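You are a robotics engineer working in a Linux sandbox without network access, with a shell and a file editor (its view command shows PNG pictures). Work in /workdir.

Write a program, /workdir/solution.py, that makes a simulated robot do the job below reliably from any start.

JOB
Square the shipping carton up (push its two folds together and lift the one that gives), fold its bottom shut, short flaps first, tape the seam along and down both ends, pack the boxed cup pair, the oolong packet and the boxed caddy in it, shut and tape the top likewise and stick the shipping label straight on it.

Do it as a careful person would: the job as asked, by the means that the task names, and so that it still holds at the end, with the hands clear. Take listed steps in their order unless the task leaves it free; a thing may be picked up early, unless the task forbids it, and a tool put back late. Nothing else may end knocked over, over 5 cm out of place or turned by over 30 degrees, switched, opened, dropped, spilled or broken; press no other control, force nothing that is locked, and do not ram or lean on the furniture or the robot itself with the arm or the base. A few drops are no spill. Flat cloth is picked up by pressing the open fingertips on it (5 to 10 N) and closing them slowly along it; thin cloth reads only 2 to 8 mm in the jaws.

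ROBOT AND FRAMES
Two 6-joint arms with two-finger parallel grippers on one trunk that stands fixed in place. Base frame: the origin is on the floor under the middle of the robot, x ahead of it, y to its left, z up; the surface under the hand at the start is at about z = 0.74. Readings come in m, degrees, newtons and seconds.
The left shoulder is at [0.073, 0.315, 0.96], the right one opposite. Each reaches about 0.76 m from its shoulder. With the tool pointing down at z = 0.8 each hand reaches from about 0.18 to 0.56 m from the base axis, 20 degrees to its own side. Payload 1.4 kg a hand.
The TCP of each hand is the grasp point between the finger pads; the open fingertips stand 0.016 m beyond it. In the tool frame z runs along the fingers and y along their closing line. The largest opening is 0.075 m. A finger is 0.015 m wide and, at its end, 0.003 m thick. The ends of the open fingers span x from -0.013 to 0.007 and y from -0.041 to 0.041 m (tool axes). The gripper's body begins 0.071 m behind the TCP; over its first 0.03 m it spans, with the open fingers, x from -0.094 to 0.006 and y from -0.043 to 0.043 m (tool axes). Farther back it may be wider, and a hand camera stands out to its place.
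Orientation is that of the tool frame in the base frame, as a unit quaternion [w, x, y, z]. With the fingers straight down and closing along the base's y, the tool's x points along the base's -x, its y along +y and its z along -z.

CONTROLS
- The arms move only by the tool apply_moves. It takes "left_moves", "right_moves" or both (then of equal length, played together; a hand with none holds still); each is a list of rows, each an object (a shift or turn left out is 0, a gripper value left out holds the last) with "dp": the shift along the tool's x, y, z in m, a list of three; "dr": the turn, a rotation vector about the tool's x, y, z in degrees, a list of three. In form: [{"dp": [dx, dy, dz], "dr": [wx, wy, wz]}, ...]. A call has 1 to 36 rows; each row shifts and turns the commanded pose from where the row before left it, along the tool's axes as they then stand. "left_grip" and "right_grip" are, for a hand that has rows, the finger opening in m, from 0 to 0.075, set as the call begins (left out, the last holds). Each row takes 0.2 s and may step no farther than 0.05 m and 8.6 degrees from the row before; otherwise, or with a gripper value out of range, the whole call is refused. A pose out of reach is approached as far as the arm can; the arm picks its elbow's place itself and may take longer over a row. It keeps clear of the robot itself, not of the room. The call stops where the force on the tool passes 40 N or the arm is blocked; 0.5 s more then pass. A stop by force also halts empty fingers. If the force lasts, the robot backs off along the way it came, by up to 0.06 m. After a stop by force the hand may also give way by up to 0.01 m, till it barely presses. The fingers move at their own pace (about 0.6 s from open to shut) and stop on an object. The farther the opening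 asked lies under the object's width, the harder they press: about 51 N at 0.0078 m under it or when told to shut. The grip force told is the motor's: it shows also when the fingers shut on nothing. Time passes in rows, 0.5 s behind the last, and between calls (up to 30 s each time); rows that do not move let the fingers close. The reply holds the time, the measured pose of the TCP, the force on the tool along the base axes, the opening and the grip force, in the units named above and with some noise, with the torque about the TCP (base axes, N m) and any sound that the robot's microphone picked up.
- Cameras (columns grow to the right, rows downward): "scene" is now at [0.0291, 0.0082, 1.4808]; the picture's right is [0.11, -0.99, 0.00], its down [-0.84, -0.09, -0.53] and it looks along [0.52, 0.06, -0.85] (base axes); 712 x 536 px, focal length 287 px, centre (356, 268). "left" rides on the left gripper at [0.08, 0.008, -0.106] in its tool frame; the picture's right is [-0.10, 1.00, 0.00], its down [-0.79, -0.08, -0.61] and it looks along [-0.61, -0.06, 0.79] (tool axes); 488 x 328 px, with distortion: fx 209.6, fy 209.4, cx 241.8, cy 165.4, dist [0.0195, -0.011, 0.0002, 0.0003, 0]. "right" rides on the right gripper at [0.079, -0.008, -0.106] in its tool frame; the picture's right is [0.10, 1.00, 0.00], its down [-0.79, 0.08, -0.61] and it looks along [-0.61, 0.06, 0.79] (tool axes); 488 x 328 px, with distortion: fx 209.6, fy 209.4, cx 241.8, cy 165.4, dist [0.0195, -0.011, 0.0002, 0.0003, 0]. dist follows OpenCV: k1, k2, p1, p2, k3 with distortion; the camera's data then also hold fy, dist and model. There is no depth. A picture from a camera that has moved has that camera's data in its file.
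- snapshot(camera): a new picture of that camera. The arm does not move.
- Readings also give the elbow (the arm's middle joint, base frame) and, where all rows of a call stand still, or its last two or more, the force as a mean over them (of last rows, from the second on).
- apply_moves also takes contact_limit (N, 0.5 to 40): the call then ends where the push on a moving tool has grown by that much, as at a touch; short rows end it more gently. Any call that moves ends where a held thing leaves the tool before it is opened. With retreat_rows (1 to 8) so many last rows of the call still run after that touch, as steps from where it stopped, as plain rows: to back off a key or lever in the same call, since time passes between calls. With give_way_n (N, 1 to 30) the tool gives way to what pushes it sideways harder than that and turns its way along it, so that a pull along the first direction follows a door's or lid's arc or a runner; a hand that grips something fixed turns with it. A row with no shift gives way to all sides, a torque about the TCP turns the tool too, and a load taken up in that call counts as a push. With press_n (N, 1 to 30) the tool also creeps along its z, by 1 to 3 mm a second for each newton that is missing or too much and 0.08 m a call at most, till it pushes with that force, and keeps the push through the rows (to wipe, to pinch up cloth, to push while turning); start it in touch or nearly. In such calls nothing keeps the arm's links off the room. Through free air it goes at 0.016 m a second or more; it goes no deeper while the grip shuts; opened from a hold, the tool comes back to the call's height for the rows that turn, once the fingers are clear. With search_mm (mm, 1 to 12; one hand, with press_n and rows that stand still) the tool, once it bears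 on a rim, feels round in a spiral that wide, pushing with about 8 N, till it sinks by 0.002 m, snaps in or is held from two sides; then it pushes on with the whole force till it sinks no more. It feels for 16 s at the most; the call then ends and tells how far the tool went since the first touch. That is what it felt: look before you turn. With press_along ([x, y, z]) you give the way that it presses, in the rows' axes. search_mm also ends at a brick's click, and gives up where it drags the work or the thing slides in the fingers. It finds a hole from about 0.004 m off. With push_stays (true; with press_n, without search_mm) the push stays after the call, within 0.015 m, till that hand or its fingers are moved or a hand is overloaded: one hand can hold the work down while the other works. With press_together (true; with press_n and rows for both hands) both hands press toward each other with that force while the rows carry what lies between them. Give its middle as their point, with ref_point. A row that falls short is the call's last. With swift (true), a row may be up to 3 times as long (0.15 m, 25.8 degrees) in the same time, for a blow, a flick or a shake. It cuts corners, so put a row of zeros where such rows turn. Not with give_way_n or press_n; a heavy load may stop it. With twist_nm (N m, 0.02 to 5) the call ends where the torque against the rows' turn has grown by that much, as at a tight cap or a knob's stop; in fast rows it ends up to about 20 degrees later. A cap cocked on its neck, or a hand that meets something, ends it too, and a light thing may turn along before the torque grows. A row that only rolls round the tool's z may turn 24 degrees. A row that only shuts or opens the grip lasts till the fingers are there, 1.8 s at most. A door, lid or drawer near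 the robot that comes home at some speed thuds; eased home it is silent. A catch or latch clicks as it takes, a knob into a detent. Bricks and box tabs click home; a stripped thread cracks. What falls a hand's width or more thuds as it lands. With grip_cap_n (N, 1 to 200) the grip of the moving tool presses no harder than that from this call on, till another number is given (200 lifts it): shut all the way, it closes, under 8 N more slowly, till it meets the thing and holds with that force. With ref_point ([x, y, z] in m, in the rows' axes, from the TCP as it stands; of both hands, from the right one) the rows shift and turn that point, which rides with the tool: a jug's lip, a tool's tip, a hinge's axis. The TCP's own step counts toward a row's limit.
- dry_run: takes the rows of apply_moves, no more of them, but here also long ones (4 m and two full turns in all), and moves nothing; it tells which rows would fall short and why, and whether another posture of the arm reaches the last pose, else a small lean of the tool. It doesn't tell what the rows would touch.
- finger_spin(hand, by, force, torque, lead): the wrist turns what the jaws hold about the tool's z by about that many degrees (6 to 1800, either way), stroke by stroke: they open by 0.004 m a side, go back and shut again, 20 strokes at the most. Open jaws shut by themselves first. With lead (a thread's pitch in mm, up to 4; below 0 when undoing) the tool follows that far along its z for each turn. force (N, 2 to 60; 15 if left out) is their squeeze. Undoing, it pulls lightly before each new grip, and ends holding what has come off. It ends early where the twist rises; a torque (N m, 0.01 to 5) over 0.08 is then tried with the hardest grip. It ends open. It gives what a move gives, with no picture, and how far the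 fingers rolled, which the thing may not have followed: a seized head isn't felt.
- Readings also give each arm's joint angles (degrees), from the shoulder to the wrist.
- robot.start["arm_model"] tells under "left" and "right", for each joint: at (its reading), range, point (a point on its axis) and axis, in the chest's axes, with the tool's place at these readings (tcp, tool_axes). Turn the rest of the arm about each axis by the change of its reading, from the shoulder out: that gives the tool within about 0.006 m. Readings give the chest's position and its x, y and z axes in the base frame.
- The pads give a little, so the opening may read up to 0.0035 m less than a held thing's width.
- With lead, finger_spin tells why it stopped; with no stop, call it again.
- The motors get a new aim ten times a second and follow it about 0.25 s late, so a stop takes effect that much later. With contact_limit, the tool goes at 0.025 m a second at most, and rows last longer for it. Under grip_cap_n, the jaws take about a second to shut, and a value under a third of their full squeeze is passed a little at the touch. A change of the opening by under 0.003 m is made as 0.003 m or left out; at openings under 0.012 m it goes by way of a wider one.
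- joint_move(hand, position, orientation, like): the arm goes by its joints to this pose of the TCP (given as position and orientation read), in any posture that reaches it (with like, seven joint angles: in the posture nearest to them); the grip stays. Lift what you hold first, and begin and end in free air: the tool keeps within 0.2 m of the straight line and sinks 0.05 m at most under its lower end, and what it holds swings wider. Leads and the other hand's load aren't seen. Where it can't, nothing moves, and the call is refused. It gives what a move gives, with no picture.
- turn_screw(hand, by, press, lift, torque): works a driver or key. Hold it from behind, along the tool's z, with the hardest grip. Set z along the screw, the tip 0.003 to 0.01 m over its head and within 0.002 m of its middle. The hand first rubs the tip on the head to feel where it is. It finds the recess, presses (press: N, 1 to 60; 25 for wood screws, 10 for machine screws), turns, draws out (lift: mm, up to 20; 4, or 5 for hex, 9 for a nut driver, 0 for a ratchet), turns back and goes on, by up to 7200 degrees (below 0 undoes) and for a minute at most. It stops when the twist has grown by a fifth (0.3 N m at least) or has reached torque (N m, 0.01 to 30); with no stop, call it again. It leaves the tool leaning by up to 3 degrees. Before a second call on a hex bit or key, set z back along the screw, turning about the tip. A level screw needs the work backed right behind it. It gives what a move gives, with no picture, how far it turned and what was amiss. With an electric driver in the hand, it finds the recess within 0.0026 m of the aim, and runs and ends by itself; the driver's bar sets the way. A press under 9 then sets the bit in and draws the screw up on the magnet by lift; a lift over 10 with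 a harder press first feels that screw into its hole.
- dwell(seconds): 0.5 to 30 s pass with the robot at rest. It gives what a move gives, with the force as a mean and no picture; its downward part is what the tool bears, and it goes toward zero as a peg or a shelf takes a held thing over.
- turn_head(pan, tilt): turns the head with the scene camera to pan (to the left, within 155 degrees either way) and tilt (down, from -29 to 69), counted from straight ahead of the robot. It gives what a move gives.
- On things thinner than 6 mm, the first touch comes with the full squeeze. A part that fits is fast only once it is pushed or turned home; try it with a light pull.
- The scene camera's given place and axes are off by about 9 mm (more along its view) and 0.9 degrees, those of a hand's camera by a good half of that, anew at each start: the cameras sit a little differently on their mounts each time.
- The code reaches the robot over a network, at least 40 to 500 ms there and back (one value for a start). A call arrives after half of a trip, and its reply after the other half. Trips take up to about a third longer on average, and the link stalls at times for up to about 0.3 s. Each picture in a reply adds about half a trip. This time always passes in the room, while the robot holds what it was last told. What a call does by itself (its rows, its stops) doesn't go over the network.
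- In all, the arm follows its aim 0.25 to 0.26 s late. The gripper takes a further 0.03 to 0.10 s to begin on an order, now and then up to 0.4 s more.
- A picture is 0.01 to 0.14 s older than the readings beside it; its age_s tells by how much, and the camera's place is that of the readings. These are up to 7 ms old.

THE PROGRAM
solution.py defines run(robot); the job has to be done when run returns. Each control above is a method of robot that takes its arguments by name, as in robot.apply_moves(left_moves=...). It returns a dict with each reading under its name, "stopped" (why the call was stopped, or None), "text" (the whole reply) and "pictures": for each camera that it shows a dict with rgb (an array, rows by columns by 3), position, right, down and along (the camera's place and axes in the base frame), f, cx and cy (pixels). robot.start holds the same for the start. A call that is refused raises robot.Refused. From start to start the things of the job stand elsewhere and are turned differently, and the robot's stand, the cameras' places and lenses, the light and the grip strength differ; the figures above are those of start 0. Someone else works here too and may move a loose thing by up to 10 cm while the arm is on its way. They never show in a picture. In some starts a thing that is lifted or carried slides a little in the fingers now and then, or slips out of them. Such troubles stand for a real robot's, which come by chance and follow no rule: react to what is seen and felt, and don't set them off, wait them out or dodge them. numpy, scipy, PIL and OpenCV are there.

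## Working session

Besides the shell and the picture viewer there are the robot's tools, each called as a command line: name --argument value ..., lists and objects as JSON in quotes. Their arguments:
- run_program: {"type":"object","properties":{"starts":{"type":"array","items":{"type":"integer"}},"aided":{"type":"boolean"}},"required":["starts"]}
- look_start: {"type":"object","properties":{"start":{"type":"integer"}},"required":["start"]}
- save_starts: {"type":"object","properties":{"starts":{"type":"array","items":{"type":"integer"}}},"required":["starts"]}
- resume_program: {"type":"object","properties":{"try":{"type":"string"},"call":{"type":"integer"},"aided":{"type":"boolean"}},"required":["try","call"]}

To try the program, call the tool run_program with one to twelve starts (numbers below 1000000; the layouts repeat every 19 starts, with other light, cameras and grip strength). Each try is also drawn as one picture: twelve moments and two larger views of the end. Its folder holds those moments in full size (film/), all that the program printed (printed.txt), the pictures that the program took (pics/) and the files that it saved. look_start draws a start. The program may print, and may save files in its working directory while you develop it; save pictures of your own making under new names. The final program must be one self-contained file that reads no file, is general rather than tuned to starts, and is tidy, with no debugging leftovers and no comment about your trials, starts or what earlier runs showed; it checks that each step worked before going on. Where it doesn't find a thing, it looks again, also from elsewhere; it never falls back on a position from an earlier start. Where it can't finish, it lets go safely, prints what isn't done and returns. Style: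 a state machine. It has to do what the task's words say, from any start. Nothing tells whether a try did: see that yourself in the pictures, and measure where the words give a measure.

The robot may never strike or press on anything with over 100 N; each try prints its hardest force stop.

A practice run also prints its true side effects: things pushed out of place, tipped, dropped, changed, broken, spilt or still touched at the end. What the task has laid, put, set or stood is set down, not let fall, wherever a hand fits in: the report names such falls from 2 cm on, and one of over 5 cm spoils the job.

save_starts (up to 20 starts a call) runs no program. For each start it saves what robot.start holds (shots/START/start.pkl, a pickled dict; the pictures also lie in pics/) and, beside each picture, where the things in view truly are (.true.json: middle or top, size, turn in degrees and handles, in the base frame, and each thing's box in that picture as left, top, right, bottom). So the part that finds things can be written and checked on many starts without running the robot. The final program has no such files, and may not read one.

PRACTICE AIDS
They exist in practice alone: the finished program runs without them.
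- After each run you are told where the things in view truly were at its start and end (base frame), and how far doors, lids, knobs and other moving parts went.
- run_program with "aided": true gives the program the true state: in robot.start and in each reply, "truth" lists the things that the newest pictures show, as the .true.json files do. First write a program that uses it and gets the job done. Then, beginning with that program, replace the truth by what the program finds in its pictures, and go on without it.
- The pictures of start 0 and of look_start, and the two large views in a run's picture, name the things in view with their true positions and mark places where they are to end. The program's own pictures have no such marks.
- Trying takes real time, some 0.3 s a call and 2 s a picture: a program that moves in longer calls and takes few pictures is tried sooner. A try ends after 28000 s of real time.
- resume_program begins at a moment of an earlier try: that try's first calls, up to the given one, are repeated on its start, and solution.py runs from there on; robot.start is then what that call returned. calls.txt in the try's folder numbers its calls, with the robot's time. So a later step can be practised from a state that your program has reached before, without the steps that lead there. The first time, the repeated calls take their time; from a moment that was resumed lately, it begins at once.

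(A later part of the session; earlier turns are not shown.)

View /workdir/tmp/a.png

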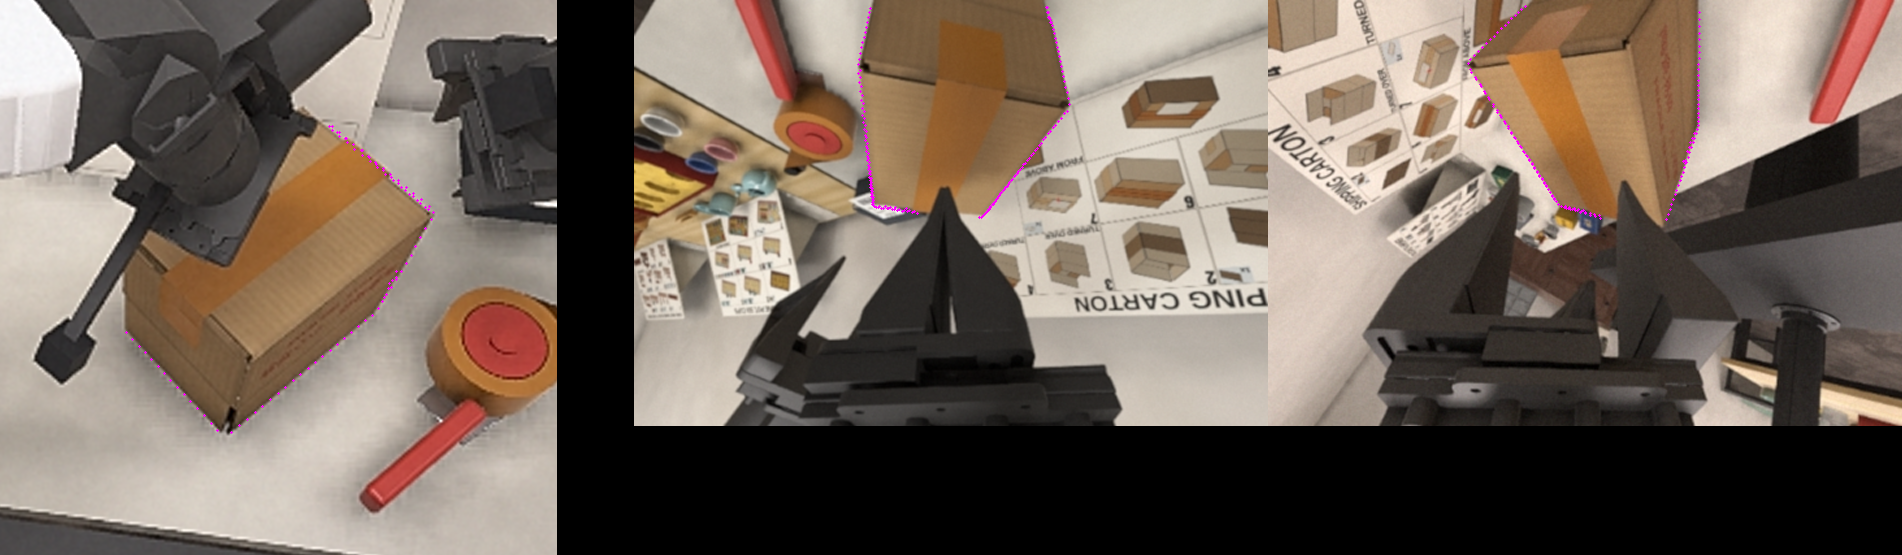

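View /workdir/tmp/b.png

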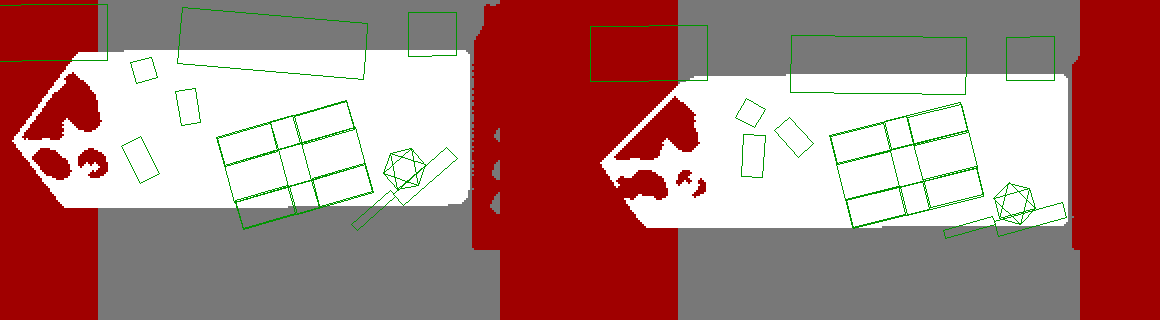

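```bash
cd /workdir && ls && wc -l src/* && cat src/p9*
```

```text
__pycache__
build.sh
cal1.py
cal2.py
cal3.py
cal4.py
cap.py
ck.py
dev.sh
e.py
e1.py
e10.py
e11.py
e12.py
e13.py
e14.py
e15.py
e16.py
e17.py
e18.py
e19.py
e2.py
e20.py
e21.py
e22.py
e23.py
e24.py
e25.py
e26.py
e27.py
e28.py
e29.py
e3.py
e30.py
e31.py
e32.py
e33.py
e34.py
e35.py
e36.py
e37.py
e38.py
e4.py
e5.py
e6.py
e7.py
e8.py
e9.py
ed.py
fit.py
fit2.py
grid.py
hc.py
kin.py
last.sh
lay.py
lg.sh
lib0.py
lib1.py
lib2.py
load.py
m.sh
mk.sh
mock.py
mock2.py
mont.py
pics
rect.py
replay.py
runs
sf2.py
sf3.py
sf4.py
sf5.py
sf6.py
sf7.py
sfm.py
shots
show.sh
solution.py
src
start0
t.py
tmp
why.py
   251 src/p1_geometry.py
   233 src/p2_arms.py
   273 src/p3_calib.py
   340 src/p4_things.py
   101 src/p5_bench.py
   126 src/p6_poses.py
   156 src/p7_plan.py
   263 src/p8_worker.py
   452 src/p9_job.py
   127 src/x_dev.py
  2322 total

# ---------------------------------------------------------------- the job

# The roller's way for taping: place along the seam, height, lean of the gun, push along the seam and downward, step.
TAIL = -.044
TAPE_ON = ((-.1145, TAIL, 0, 0, 0, .006), (-.1145, TAIL, 0, 5, 0, .006), (-.1145, -.018, 0, 4.5, 0, .006),
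           (-.1145, .003, 0, 2.5, 0, .005), (-.11, .016, 0, 1, 0, .005), (-.09, .022, 0, 0, 0, .005),
           (-.088, .0175, 0, 0, 7, .006), (-.05, .0175, 2, 0, 8, .008), (-.015, .0175, 5, 0, 8, .008))
TAPE_OFF = ((.02, .0175, 18, 0, 7, .008), (.05, .0175, 30, 0, 7, .008), (.08, .0175, 42, 0, 7, .008),
            (.105, .0175, 48, 0, 3, .005), (.12, .014, 50, 0, 1, .005), (.128, -.002, 52, 0, 0, .005),
            (.1145, -.008, 54, -4, 0, .006), (.1145, -.028, 54, -4.5, 0, .006), (.1145, TAIL, 54, -4.5, 0, .006))


class Job(Worker):
    """The state machine.  Each state is a method that returns the next state, or raises Setback to be tried again."""

    TRIES = 4
    STEPS = {'survey': 'finding the things', 'square': 'squaring the carton', 'fold_bottom': 'folding the bottom',
             'tape_bottom': 'taping the bottom', 'pack': 'packing', 'fold_top': 'folding the top',
             'tape_top': 'taping the top', 'label': 'labelling', 'tidy': 'putting the tape gun back'}

    def __init__(self, robot):
        super().__init__(robot)
        self.state, self.setbacks = 'survey', collections.Counter()
        self.gun_home = self.gun_rest = None
        self.packed = {}

    def run(self):
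        while self.state != 'done':
            try:
                self.state = getattr(self, self.state)()
            except (Setback, self.arms.robot.Refused) as trouble:
                print(f'{self.STEPS[self.state]}: {trouble}')
                self.setbacks[self.state] += getattr(trouble, 'weight', 1)
                self.back_off()
                if self.setbacks[self.state] >= self.TRIES:
                    print('not done:', ', '.join(list(self.STEPS.values())[list(self.STEPS).index(self.state):]))
                    return
        print('the carton is packed, taped and labelled')

    def back_off(self):
        """Stop pushing, draw the hands back, and set down what they hold."""
        arms = self.arms
        for h in HANDS:
            with contextlib.suppress(Setback):
                place, R = arms[h].aim
                arms.move(h, push=np.zeros(3), rows=2)
                arms.move(h, (place - .02 * R[:, 2] + .04 * UPWARD, R))
        for h, (thing, _) in list(self.held.items()):
            with contextlib.suppress(Setback):
                self.put(h, thing.pose)
        if self.bench:
            with contextlib.suppress(Setback):
                self.park()

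    def survey(self):
        self.bench = Bench(self.eyes, *self.eyes.calibrate())
        self.plan = Planner(self.eyes, self.bench)
        self.gun_home, self.gun_rest = self.bench.things['tape gun'].pose, self.plan.gun_rest()
        return 'square'

    def stage_gun(self):
        """Lay the gun where it leaves room for the carton and can be taken for taping."""
        self.look_round()
        (place, R), (rest, rest_R) = self.bench.things['tape gun'].pose, self.gun_rest
        if np.linalg.norm(place - rest) > .03 or abs(heading((R.T @ rest_R)[:, 0])) > 10:
            self.move_gun(self.gun_rest)

    # ---- squaring

    def lower_wall(self, site):
        return on(site, frame(0, Carton.V * cos(self.carton.shape[0]), 0, TABLE))

    def squaring(self, site):
        wall = self.lower_wall(site)
        yield {'left': on(wall, stop_pose(.02, .008)), 'right': on(wall, raising(0, .154))}
        yield {'left': on(wall, stop_pose()), 'right': on(wall, raising(90))}
        yield {'right': on(wall, raising(140, tilt=30))}
        yield from (self.spindle(wall, MIDDLE[0] - TABLE, SPIN[0], out) for out in (0, .025))
        yield placed(wall, vec(*itertools.product((-.12, 0, .12), (.1, .2), (.08,), (0,))))

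    def square(self):
        self.stage_gun()
        if self.carton.flat:
            self.prepare(self.squaring, (0, 8, -8, 16))
            self.open_up()
        for _ in range(3):
            if not self.see('carton', self.watch(self.carton.pose[0]), 2):
                self.expect(on(self.lower_wall(self.site), (vec(0, -Carton.V, .006), Ry(-90))), [2] + [0] * 8)
                raise Setback('the carton has not opened')
            if abs(self.carton.shape[0] - 90) < 8:
                return 'fold_bottom'
            self.overbend(self.carton.shape[0])
        raise Setback('the carton does not stay square')

    def open_up(self):
        """Squeeze the flat carton's folds together and lift the right one, till the walls stand."""
        arms = self.arms

        def beside(lift):
            wall = self.lower_wall(self.site)
            return {'left': on(wall, stop_pose(lift, .008)), 'right': on(wall, raising(0, .154, lift=lift + .005))}

        self.approach('carton', lambda: beside(.025), dict.fromkeys(HANDS, 0))
        wall = self.lower_wall(self.site)
        arms.go(beside(0), step=.005)
        arms.settle(*HANDS)

        def lift(angle, force, grip=None, **how):
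            push = force * wall[1] @ unit((0, .2 + .14 * cos(angle), -.14 * sin(angle)))
            arms.go({'left': on(wall, stop_pose()), 'right': on(wall, raising(angle, **how))}, rows=3, grip=grip,
                    push={'left': (*-push[:2], -3), 'right': push})

        lift(2, 6)
        for angle, force in ((8, 8), (8, 14), (12, 14), (20, 12), (30, 9), (45, 6), (60, 4)):
            lift(angle, force)
        lift(75, 3, {'right': .035}, radius=.144, depth=.004)
        lift(90, 3, radius=.144, depth=.004)
        lift(110, 2, radius=.144, depth=.006)
        arms.go({'left': on(wall, stop_pose(.012, .025)), 'right': on(wall, raising(118, .144, 36, .008))},
                push={'left': np.zeros(3), 'right': -5 * UPWARD})
        arms.move('left', on(wall, stop_pose(.03, .11)), step=.025)
        self.bend_to(wall, 118, 135)

    def bend_to(self, wall, start, end):
        """With the upper fold between the right fingers, bend the walls beyond square and ease them back."""
        def fork(angle, lift=0.):
            return on(wall, raising(angle, .144, np.interp(angle, (100, 130), (42, 30)), .008, lift))

        self.arms.move('right', *map(fork, np.linspace(start, end, 5)), push=-3 * UPWARD)
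        self.arms.move('right', *map(fork, np.linspace(end, 88, 6)), push=np.zeros(3))
        self.arms.move('right', shifted(fork(88), -.05 * fork(88)[1][:, 2]))
        self.expect(carton_pose(frame(*wall[0][:2], heading(wall[1][:, 0])), 0), [88] + [0] * 8)

    def overbend(self, angle):
        def fork(back):
            pose = on(self.lower_wall(self.site), raising(self.carton.shape[0], .144, 42, .008))
            return {'right': shifted(pose, -back * pose[1][:, 2])}

        self.park('left')
        self.approach('carton', lambda: fork(.04), {'right': .035})
        self.arms.go(fork(0), step=.008)
        self.bend_to(self.lower_wall(self.site), angle, np.clip(90 + 45 * np.sign(90 - angle) + 90 - angle, 35, 155))

    # ---- folding

    def folding(self, site):
        turns = 3 if self.carton.taped else 1
        deck, (first, second) = self.deck(site, turns), HANDS if turns == 1 else HANDS[::-1]
        for poses in ({first: blade(first, -.022, .14, .058, 10, .075, 0), second: blade(second, -.018, .14, .058, 15, 0, 0)},
                      {first: blade(first, -.022, .1, 0, 15, .075), second: blade(second, .034, .1, 0)},
                      {first: blade(first, -.022, .1, 0, 66, .024)}, {first: near_flap(first, 5)},
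                      {first: near_flap(first, 91), second: far_flap(second, -15, .13)}, {second: far_flap(second, 86)}):
            yield {h: on(deck, pose) for h, pose in poses.items()}
        yield placed(deck, FOOTPRINT + (0, 0, Carton.FLAP, .01))

    def fold_bottom(self):
        if self.turns == 0:
            self.roll(self.folding, (0, 8, -8))
        self.fold_flaps(*HANDS)
        return 'tape_bottom'

    def fold_top(self):
        self.fold_flaps(*HANDS[::-1])
        return 'tape_top'

    def bend_flaps(self, *bends):
        shape, first = self.carton.shape.copy(), 1 if self.turns == 1 else 5
        shape[first:first + 4] = bends[:2] + (bends[2:] if self.turns == 1 else bends[:1:-1])
        self.expect(shape=shape)

    def fold_flaps(self, first, second):
        """Fold both short flaps in, then the near long flap, then the far one."""
        arms = self.arms
        self.prepare(self.folding, (0, 8, -8))

        def blades(y, z, roll=10, back=0.):
            return {first: on(self.deck(), blade(first, -.022, y, z, roll, .075, back)),
                    second: on(self.deck(), blade(second, -.018, y, z, 15, 0, back))}

        self.approach('carton', lambda: blades(.135, .058), {first: .075, second: 0})
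        deck = self.deck()
        arms.go(blades(.1, .058), blades(.075, .054), blades(.055, .037), step=.01,
                push={h: deck[1] @ v for h, v in mirrored(0, -2, -1).items()})
        arms.go(blades(.052, .012), blades(.1, 0, 15, .04), step=.01, push=dict.fromkeys(HANDS, -8 * UPWARD))

        # The second hand changes to the far side of its flap, to make room for the near long flap.
        for places, push in ((((-.018, .06, .035, 0), (.008, .075, .055, 0), (.034, .07, .052, 0)), 0),
                             (((.034, .055, .03, 0), (.034, .1, 0, .04)), -8)):
            arms.move(second, *[on(deck, blade(second, x, y, z, back=back)) for x, y, z, back in places], push=push * UPWARD)

        # The first hand rolls, so that its upper finger leans the near long flap over its short flap, and leaves.
        for roll, width in ((30, .067), (45, .05), (58, .034), (66, .024)):
            arms.move(first, on(deck, blade(first, -.022, .1, 0, roll, width)), rows=3, grip=width)
        arms.wait(4)
        arms.go({first: on(deck, blade(first, -.027, .1, .003, 35, .07)), second: arms[second].aim}, rows=3, grip={first: .07},
                push={first: np.zeros(3), second: -12 * UPWARD})
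        arms.move(first, *[on(deck, blade(first, -.027, y, z, 30, .07)) for y, z in ((.12, .02), (.165, .045))])
        self.bend_flaps(95, 95, 0, 27)

        arms.travel({first: on(deck, near_flap(first, 0))}, self.bench.room(), {first: 0})
        arms.settle(first)
        self.push_flap(first, -1, lambda bend: on(deck, near_flap(first, bend)), 25, 76)
        away = [shifted(arms[second].aim, deck[1] @ (x, SIDE[second] * y, z)) for x, y, z in ((.005, .01, .03), (.01, .07, .07))]
        arms.move(second, *away, push=np.zeros(3))
        arms.move(first, on(deck, near_flap(first, 91)), step=.01, push=-12 * UPWARD)
        self.bend_flaps(90, 90, 0, 90)

        self.see('carton', self.views(second))
        deck = self.deck()
        arms.move(second, *[on(deck, far_flap(second, -15, y)) for y in (.13, .06)], step=.02)
        arms.settle(second)
        self.push_flap(second, 1, lambda bend: on(deck, far_flap(second, bend)), 0, 86)
        arms.wait(8)
        arms.go(*[{first: on(deck, near_flap(first, bend)), second: on(deck, far_flap(second, bend))} for bend in (70, 45, 30)],
                push=dict.fromkeys(HANDS, np.zeros(3)))
        arms.go({h: shifted(arms[h].aim, deck[1] @ v) for h, v in mirrored(0, .08, .03).items()}, step=.025)
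        self.bend_flaps(88, 88, 52, 52)
        if not self.see('carton', self.watch(deck[0])):
            raise Setback('the flaps are not folded in')

    def push_flap(self, hand, side, pose_at, bend, end):
        """Push the near (-1) or far (1) long flap in, no harder than needed, while the other hand holds the carton."""
        arms, other, axes = self.arms, OTHER[hand], self.deck()[1]
        arms.move(hand, pose_at(bend), step=.008)
        anchor, force, aim, bends = arms[other].pose[0], 6, bend, np.arange(-10, 100, 2.)
        arc = vec(*[pose_at(b)[0] for b in bends])
        for _ in range(14):
            aim = max(aim, min(bend + 14, end + 6))
            push = force * vec(-side * cos(bend + 8), 0, -sin(bend + 8))
            arms.go({hand: pose_at(aim), other: arms[other].aim}, step=.006, rows=2,
                    push={hand: axes @ push, other: axes @ (-1.1 * push[0], 0, -14)})
            place = arms[hand].pose[0] - (arms[other].pose[0] - anchor) * (.5, .5, 0)
            bend = bends[np.linalg.norm(((place - arc) @ axes)[:, ::2], axis=1).argmin()]
            if bend >= end:
                return
            force = np.clip(force + np.clip((aim - bend - 3) / 4, -1.5, 2), 4, 15)

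    # ---- taping

    def taping(self, site):
        deck, dots = self.deck(site), Gun(BASE).dots()
        for left, places in ((holding_down(0), ((.1145, TAIL, 54), (.128, -.002, 52), (.105, .0175, 48), (.16, .05, 20))),
                             (bridging(0), ((-.15, TAIL, 0), (-.015, .0175, 5)))):
            for place in places:
                gun = on(deck, roller(*place))
                yield Gun(gun)
                yield {'left': on(deck, left), 'right': on(gun, TAPING_GRIP)}
                yield placed(gun, dots)
        yield {'left': on(deck, bridging(.075))}

    def tape_bottom(self):
        self.tape_seam()
        return 'pack'

    def tape_top(self):
        self.tape_seam()
        return 'label'

    def tape_seam(self):
        """Tape up the right end, along the seam and down the left end, while the left hand holds the flaps shut."""
        arms, drift = self.arms, np.zeros(3)
        self.stage_gun()
        self.prepare(self.taping, (50, 40, 60, 30))
        self.take('right', 'tape gun', TAPING_GRIP)

        def gun_at(*place):
            return on(on(self.deck(), shifted(roller(*place), -drift)), self.held['right'][1])

        def run(way):
            """Wherever the roller does not press, its aim is moved against the way that it has drifted."""
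            for y, z, lean, along, down, step in way:
                free = vec(1, not along, not down)
                drift[:] *= free
                if not arms.move('right', gun_at(y, z, lean), step=step, rows=3, push=deck[1] @ (0, along, -down)):
                    raise Setback('the tape gun was stopped')
                off = on(inverse(deck), self.in_hand('right').pose)[0] - (0, y, z)
                drift[:] = np.clip(drift + .6 * free * off, -.012, .012)

        self.travel({'right': gun_at(-.15, -.04, 3)})
        self.approach('carton', lambda: {'left': on(self.deck(), bridging(.075))}, {'left': .07})
        for z, width, force in ((.032, .07, 3), (.018, .05, 9), (.006, .035, 15)):
            arms.move('left', on(self.deck(), bridging(z)), step=.007, grip=width, push=-force * UPWARD)
        self.bend_flaps(90, 90, 90, 90)
        self.see('carton', self.views('right'))
        self.check_hold('right', 'left')
        arms['right'].point, deck = inverse(self.held['right'][1])[0], self.deck()
        arms.move('right', gun_at(-.135, TAIL, 0))
        arms.settle('right')
        run(TAPE_ON)
        arms.move('left', shifted(arms['left'].aim, deck[1] @ (0, .02, .025)), push=np.zeros(3))
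        arms.move('left', (arms['left'].aim[0] + deck[1] @ (.05, 0, 0), on(deck, holding_down(0))[1]), on(deck, holding_down(.03)),
                  step=.025, grip=0)
        arms.settle('left')
        arms.move('left', on(deck, holding_down(.006)), step=.008)
        arms.move('left', rows=3, push=-13 * UPWARD)
        run(TAPE_OFF)
        for lean in (45, 37, 30, 24):
            arms.heard.clear()
            arms.move('right', gun_at(*TAPE_OFF[-1][:2], lean), turn=3, push=deck[1] @ (0, -3, 0))
            if 'snap' in arms.heard:
                break
        arms.move('right', gun_at(.15, -.04, lean), gun_at(.16, .05, 20), step=.01, push=np.zeros(3))
        arms.move('left', on(deck, holding_down(.05)), push=np.zeros(3))
        self.park('left')
        self.put('right', self.held['right'][0].pose)
        self.check_tape()

    def check_tape(self):
        views = self.watch(self.deck()[0], 35, 100)
        if not self.see('carton', views):
            raise Setback('the flaps are not shut')
        deck = self.deck()
        faces = {'the seam': (raised(deck, LID), np.arange(-.09, .1, .01))}
        for h in HANDS:
            faces[f'the {h} end'] = on(deck, (vec(0, SIDE[h] * END, 0), Rx(-90 * SIDE[h]))), SIDE[h] * np.arange(.004, .032, .003)
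        for name, face in faces.items():
            if tape_share(views, *face) < .85:
                raise Setback(f'tape is missing on {name}')
        self.carton.taped += 1

    # ---- packing

    def slot(self, name, site):
        """The pose of the hand that sets a good down in the carton."""
        y, z, azimuth, tilt, aside = PACKING[name]
        return on(site, (vec(0, y + aside, TABLE + 2 * Carton.BOARD + z + GOODS[name][1][2] + .005), pointing(azimuth, tilt)))

    def packing(self, site):
        yield from ({'left': raised(self.slot(name, site), .12)} for name in GOODS)
        for name in GOODS:
            yield self.carton.at(carton_pose(site, 3))
            yield {'left': raised(self.slot(name, site), .005)}

    def pack(self):
        while self.turns < 3:
            self.roll(*((self.gripping, (0, 10, -10)) if self.turns == 1 else (self.packing, (-10, 0, -20, -30))))
        for name in GOODS:
            if name not in self.packed:
                self.prepare(self.packing, (-10, 0, -20, -30))
                self.pack_good(name)
        return 'fold_top'

    def pack_good(self, name):
        arms = self.arms

        def best_grip():
            return self.plan.grip('left', name, [(0, grip) for grip in packing_grips(name, self.bench.things[name])])

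        if best_grip()[1] < .4:
            self.move_aside(name, self.plan.judge(self.packing(self.site), self.bench.room('carton', *GOODS))[1])
        grip = best_grip()[0]
        self.take('left', name, grip)

        def place():
            return on(self.slot(name, self.site), inverse(grip))

        def tool(lift):
            return raised(on(place(), self.held['left'][1]), lift)

        clear = MIDDLE[3] + Carton.WALL + Carton.FLAP + .015 - (place()[0][2] - GOODS[name][1][2] / 2)
        top = arms['left'].nearest(lambda tilt, _: on(tool(clear), (np.zeros(3), Ry(tilt))), (2, 0), need=3)
        self.travel({'left': top})
        self.check_hold('left')
        self.see('carton', self.views('left'))
        arms.move('left', tool(.035))
        arms.settle('left')
        pose = tool(.005)
        arms.move('left', pose, step=.005)
        self.let_go('left', place())
        arms.move('left', grip=min(.075, arms['left'].width + .012), rows=3)
        arms.move('left', raised(pose, .1), top)
        if not self.inside(name, self.eyes.look('left')):
            raise Mishap(f'the {name} is not in the carton')

    def inside(self, name, view):
        """Whether a view shows a good in its place in the carton; it then counts as packed."""
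        good = self.bench.things[name]
        coloured, visible = overlap(good, view, [self.carton.near_side(view)])
        if coloured > .45 and visible > .1:
            self.packed[name], self.bench.things[name] = good, None
        return name in self.packed

    # ---- the label

    def labelling(self, site):
        deck = self.deck(site)
        yield {'right': on(deck, laying(35, z=.03))}
        yield {'right': on(deck, laying(4, -.06, .03)), 'left': on(deck, rubbing(.03, .04))}
        yield {'left': on(deck, rubbing(-.04, 0))}
        yield Room(Gun(self.gun_home).boxes()).gap(placed(site, FOOTPRINT + (0, 0, .78, 0))) / .03

    def label(self):
        self.prepare(self.labelling, (5, -3, 13, 21))
        self.stick_label(self.peel_label())
        label = Thing('label', 'white', on(self.deck(), frame(LABEL_X, 0, 90, LID)), [LABEL])
        views = self.watch(self.deck()[0], 50)
        self.see('carton', views)
        label = fit(label, views, label.on_table(15, 8))
        if label.match < .5 or abs(wrap(label.yaw - self.carton.yaw, 90)) > 5:
            print('not done: the label is not seen to lie straight on the carton')
        return 'tidy'

    def peel_label(self):
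        """Pinch the label's free end and draw it off the feeder."""
        arms, label = self.arms, label_on(self.bench.things['label feeder'])

        def pinch(x, z):
            return on(label.pose, tips((x - .052, 0, z), pinching(0, 25)))

        self.travel({'right': pinch(-.025, .008)}, {'right': .024})
        arms.settle('right')
        arms.move('right', pinch(.014, 0), step=.005)
        arms.settle('right')
        arms.move('right', grip=0, rows=5, grip_cap_n=15)
        for x, z, step in ((.004, .015, .004), (-.02, .04, .006), (-.08, .07, .01)):
            arms.move('right', pinch(x, z), step=step)
        if overlap(label.at(shifted(label.pose, .02 * label.pose[1][:, 0])), self.eyes.look())[0] > .45:
            raise Setback('the label has stayed on the feeder')
        return placed(on(inverse(pinch(.014, 0)), label.pose), label.dots()) + (0, 0, 0, .02)

    def stick_label(self, load):
        """Lay the label down from its free end, hold it with the left hand while the right lets go, and press it on."""
        arms = self.arms
        arms['right'].load = load
        self.travel({'right': on(self.deck(), laying(35, z=.03))})
        self.see('carton', self.views('right'))
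        deck, arms['right'].load = self.deck(), None
        arms.move('right', on(deck, laying(35, z=.03)))
        arms.settle('right')
        arms.move('right', *[on(deck, laying(angle)) for angle in (35, 28, 20, 12, 4)], step=.005)
        self.travel({'left': on(deck, rubbing(.03, .035))}, {'left': .03})
        arms.settle('left')
        arms.move('left', on(deck, rubbing(.03, .002)), step=.008)
        arms.move('left', on(deck, rubbing(.03, 0)), rows=3, push=-6 * UPWARD)
        arms.move('right', on(deck, laying(4, z=.005)), rows=3, grip=.014)
        arms.move('right', on(deck, laying(4, -.02, .004)), step=.004)
        arms.move('right', on(deck, laying(4, -.06, .03)))
        for y in (.01, -.015, -.04):
            arms.move('left', raised(arms['left'].aim, .012), on(deck, rubbing(y, .012)), push=np.zeros(3))
            arms.move('left', on(deck, rubbing(y, 0)), rows=4, hold=2, push=-6 * UPWARD)
        arms.move('left', on(deck, rubbing(0, .06)), push=np.zeros(3))

    def tidy(self):
        self.look_round()
        self.move_gun(self.gun_home)
        self.park()
        return 'done'


def run(robot):
    Job(robot).run()
```

```bash
cd /workdir && cat src/p8*
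```

```text
# ---------------------------------------------------------------- looking and handling

FOOTPRINT = vec(*itertools.product((-.075, .075), (-.1, .1), (0,), (0,)))
IN_THE_AIR = .9                                # the height of the carton's middle while it is rolled over
SWEEP = vec(*[(.141 * cos(a), y, .141 * sin(a), 0) for a in range(0, 360, 15) for y in (-.1, -.035, .035, .1)])
UPWARD = vec(0, 0, 1)


class Worker:
    """Keeps track of the things of the job, and moves them about."""

    def __init__(self, robot):
        self.arms = Arms(robot)
        self.eyes = Eyes(robot, self.arms)
        self.bench = self.plan = None
        self.turns = 0                         # quarter turns that the carton has been rolled
        self.held = {}                         # by hand: a thing, and the tool's pose in its frame

    @property
    def carton(self):
        return self.bench.things['carton']

    @property
    def site(self):
        return frame(*self.carton.pose[0][:2], self.carton.yaw)

    def deck(self, site=None, turns=None):
        return raised(site or self.site, MIDDLE[turns or self.turns] + HINGE)

    def expect(self, pose=None, shape=None):
        self.bench.things['carton'] = self.carton.at(pose or self.carton.pose, shape)

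    def travel(self, goals, grip=None):
        self.arms.travel(goals, self.bench.room(), grip)

    def park(self, *hands):
        self.arms.park(self.bench.room(), hands or HANDS)

    # ---- looking

    def views(self, *hands):
        return [self.eyes.look(name) for name in ('scene', *hands)]

    def watch(self, target, elevation=30, azimuth=120):
        """Views of a place from the head and from both sides."""
        poses = {}
        for h in HANDS:
            poses[h] = self.plan.viewpoint(h, target, self.carton.yaw + azimuth * SIDE[h], elevation, **poses)
        self.travel(poses)
        return self.views(*HANDS)

    def others(self, name):
        return self.bench.others(name) + [self.in_hand(h) for h in self.held if self.held[h][0].name != name]

    def see(self, name, views, doubt=1):
        """Measure a thing where it is expected.  False if the views show that it is not there."""
        thing = self.bench.things[name]
        found = fit(thing, views, doubt * thing.on_table(10, 5), self.others(name), .018 * doubt)
        if found.seen >= 20 and found.match >= .45:
            self.bench.things[name] = found
        return found.seen < 20 or found.match >= .45

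    def find(self, name):
        """Search for a thing, from the head and then from either hand."""
        thing = self.bench.things[name]
        for camera in ('scene', *HANDS):
            if camera in HANDS:
                self.travel({camera: self.plan.viewpoint(camera, thing.pose[0], 150 * SIDE[camera], 55, .35)})
            view = self.eyes.look(camera)
            found = self.bench.search(name, view) if name != 'carton' or thing.flat else None
            if found := found or find_near(thing, view, self.others(name)):
                self.bench.things[name] = found
            if camera in HANDS:
                self.park(camera)
            if found:
                return
        raise Setback(f'the {name} is nowhere to be seen')

    def look_round(self):
        """With the arms drawn back, see where all loose things are."""
        self.park()
        views = self.views()
        for name in ('carton', 'tape gun', *GOODS):
            if self.bench.things[name] and not self.see(name, views):
                self.find(name)

    def approach(self, name, poses_of, grip):
        """Bring hands near a thing, and make sure that it is still there."""
        self.travel(poses_of(), grip)
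        before = self.bench.things[name].pose[0]
        if not self.see(name, self.views(*grip)) or np.linalg.norm(self.bench.things[name].pose[0] - before) > .018:
            raise Mishap(f'the {name} is not where it was')
        self.arms.go(poses_of())
        self.arms.settle(*grip)

    # ---- things in one hand

    def in_hand(self, hand):
        thing, grip = self.held[hand]
        return thing.at(on(self.arms[hand].pose, inverse(grip)))

    def hold(self, hand, thing, grip):
        self.held[hand], self.arms[hand].load = (thing, grip), placed(inverse(grip), thing.dots())

    def let_go(self, hand, pose):
        thing, _ = self.held.pop(hand)
        self.bench.things[thing.name] = thing.at(pose)
        self.arms[hand].load, self.arms[hand].weight, self.arms[hand].point = None, 0., TIP

    def check_hold(self, hand, *cameras):
        """Make sure that a hand still holds its thing, and measure how."""
        (thing, grip), arm = self.held[hand], self.arms[hand]
        if arm.width < .008:
            now = self.in_hand(hand)
            self.let_go(hand, frame(*now.pose[0][:2], now.yaw, thing.pose[0][2]))
            raise Mishap(f'the {thing.name} is not in the hand')
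        views = self.views(hand, *cameras)
        carried = Thing(thing.name, thing.tint, arm.pose, thing.at(inverse(grip)).solids())
        found = fit(carried, views, vec(5, 2, 5, 2, 5, 2), () if thing.name in GOODS else self.others(thing.name), .012)
        if found.seen >= 20 and found.match >= .45:
            self.hold(hand, thing, on(grip, on(inverse(found.pose), arm.pose)))

    def take(self, hand, name, grip):
        arms, things, soft = self.arms, self.bench.things, name in GOODS
        self.approach(name, lambda: {hand: raised(on(things[name].pose, grip), .055)}, {hand: .075 if soft else .05})
        thing, pose = things[name], on(things[name].pose, grip)
        if not arms.move(hand, pose, step=.01):
            raise Setback(f'the hand was stopped over the {name}')
        arms.settle(hand)
        arms.move(hand, grip=0, rows=5, grip_cap_n=15 if soft else 200)
        self.hold(hand, thing, on(inverse(thing.pose), arms[hand].pose))
        things[name], arms[hand].weight = None, 1 if soft else 4.5
        arms.move(hand, raised(pose, .03))
        self.check_hold(hand)

    def put(self, hand, place, lift=.03):
        """Set the held thing down at a place."""
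        arms, thing = self.arms, self.held[hand][0]
        self.travel({hand: raised(on(place, self.held[hand][1]), lift)})
        self.check_hold(hand)
        pose = on(place, self.held[hand][1])
        arms.move(hand, raised(pose, .02))
        arms.settle(hand)
        arms.move(hand, pose, step=.005)
        self.let_go(hand, place)
        arms.move(hand, grip=min(.075, arms[hand].width + (.014 if thing.name in GOODS else .03)), rows=3)
        arms.move(hand, raised(pose, .06))
        self.see(thing.name, self.views(hand))

    def move_gun(self, place):
        grip, _ = self.plan.grip('right', 'tape gun', plain_grips('tape gun', None), place)
        self.take('right', 'tape gun', grip)
        self.put('right', place)

    def move_aside(self, name, keep_free):
        grip, place = self.plan.parking(name, keep_free)
        self.take('left', name, grip)
        self.put('left', place)

    def clear(self, needs):
        """Move the goods out of the space that a plan takes."""
        _, space = self.plan.judge(needs, self.bench.room('carton', *GOODS))
        for name in self.plan.in_the_way(space):
            self.move_aside(name, space)

    # ---- the carton in both hands

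    def holds(self, site, out=0., lift=0.):
        """Where the fingertips take the carton to slide it."""
        if self.carton.flat:
            return {h: pressing(self.arms[h], raised(site, TABLE + .004), lift) for h in HANDS}
        standing_open = self.carton.shape[1 if self.turns == 1 else 5] < 45
        return {h: clamping(self.arms[h], self.deck(site), out, lift, 35 if standing_open else 22) for h in HANDS}

    def sliding(self, needs):
        """Some needs, with those of sliding the carton to where they are met."""
        here, dots = self.site, placed(on(inverse(self.site), self.carton.pose), self.carton.dots())

        def with_slide(site):
            yield self.plan.footing(placed(site, FOOTPRINT))
            yield from needs(site)
            for F in blend(here, site, 2)[::-1]:
                yield placed(F, dots)
                yield self.holds(F)
            yield self.holds(site, .02, .02)
        return with_slide

    def slide(self, site):
        arms, flat = self.arms, self.carton.flat

        def pushes(F, force):
            return {h: -force * UPWARD if flat else F[1] @ (0, -SIDE[h] * force, 0) for h in HANDS}

        self.approach('carton', lambda: self.holds(self.site, .02, .02), dict.fromkeys(HANDS, 0))
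        here, stance = self.site, on(inverse(self.site), self.carton.pose)
        arms.go(self.holds(here), step=.007)
        arms.stay(push=pushes(here, 5))
        way = blend(here, site, steps(here, site, .06, 15))
        for F in way:
            arms.go(self.holds(F), push=pushes(F, 5), hold=int(F is way[-1]))
        arms.stay(2, push=pushes(site, 0))
        arms.go(self.holds(site, .02, .02), self.holds(site, .03, .05))
        self.expect(on(site, stance))

    def prepare(self, needs, yaws):
        """Bring the carton to a place where some needs are met, with one of some headings, and clear that place."""
        for enough in (.8, .4, .2, 0):
            self.look_round()
            ease = self.plan.judge(needs(self.site), self.bench.room('carton', *GOODS))[0]
            if min(abs(self.carton.yaw - yaw) for yaw in yaws) > 9 or self.plan.footing(placed(self.site, FOOTPRINT)) < -1:
                ease = -9
            if ease >= enough:
                break
            site, best = self.plan.site(self.sliding(needs), self.site, yaws)
            if best < ease + .2:
                break
            self.clear(itertools.chain(self.sliding(needs)(site), [self.holds(self.site, .02, .02)]))
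            self.slide(site)
        self.clear(needs(self.site))

    def spindle(self, site, height, spin, out=0.):
        return {h: spinning(h, raised(site, height), spin, out) for h in HANDS}

    def gripping(self, site):
        """The needs of taking the carton up to roll it."""
        return [self.spindle(site, MIDDLE[self.turns], SPIN[0], out) for out in (0, .025)]

    def rolling(self, site):
        """The needs of a quarter turn in the air that ends at a site."""
        yield self.plan.footing(placed(site, FOOTPRINT))
        yield placed(raised(site, IN_THE_AIR), SWEEP)
        yield from (self.spindle(site, IN_THE_AIR, spin) for spin in (*SPIN, -10))
        yield from (self.spindle(site, MIDDLE[self.turns + 1], SPIN[1], out) for out in (0, .025))

    def roll(self, then, yaws):
        """Give the carton a quarter turn about its length, and set it down where it suits the needs that come next."""
        arms = self.arms
        self.prepare(self.gripping, (0, 10, -10, 20, -20))
        site, ease = self.plan.site(lambda F: itertools.chain(self.rolling(F), then(F)), self.site, yaws)
        if ease < .5:
            site, _ = self.plan.site(self.rolling, self.site, (0, 10, -10))
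        self.clear(self.rolling(site))

        def pushes(F, force):
            return {h: F[1] @ (0, -SIDE[h] * force, 0) for h in HANDS}

        low, high = MIDDLE[self.turns:self.turns + 2]
        self.approach('carton', lambda: self.spindle(self.site, low, SPIN[0], .022), dict.fromkeys(HANDS, 0))
        here = self.site
        arms.go(self.spindle(here, low, SPIN[0]), step=.007)
        arms.stay(push=pushes(here, 7))
        arms.go(self.spindle(here, low + .025, SPIN[0]), self.spindle(site, IN_THE_AIR, SPIN[0]), push=pushes(site, 7))
        arms.go(*[self.spindle(site, IN_THE_AIR, spin) for spin in np.linspace(*SPIN, 7)[1:]])
        arms.go(self.spindle(site, high, SPIN[1]), step=.008)
        arms.stay(push=pushes(site, 0))
        arms.go(self.spindle(site, high, SPIN[1], .03))
        self.turns += 1
        self.expect(carton_pose(site, self.turns))
        if not self.see('carton', self.watch(self.carton.pose[0]), 1.5):
            self.turns -= 1
            self.expect(carton_pose(site, self.turns))
            raise Setback('the carton has not rolled over')
```

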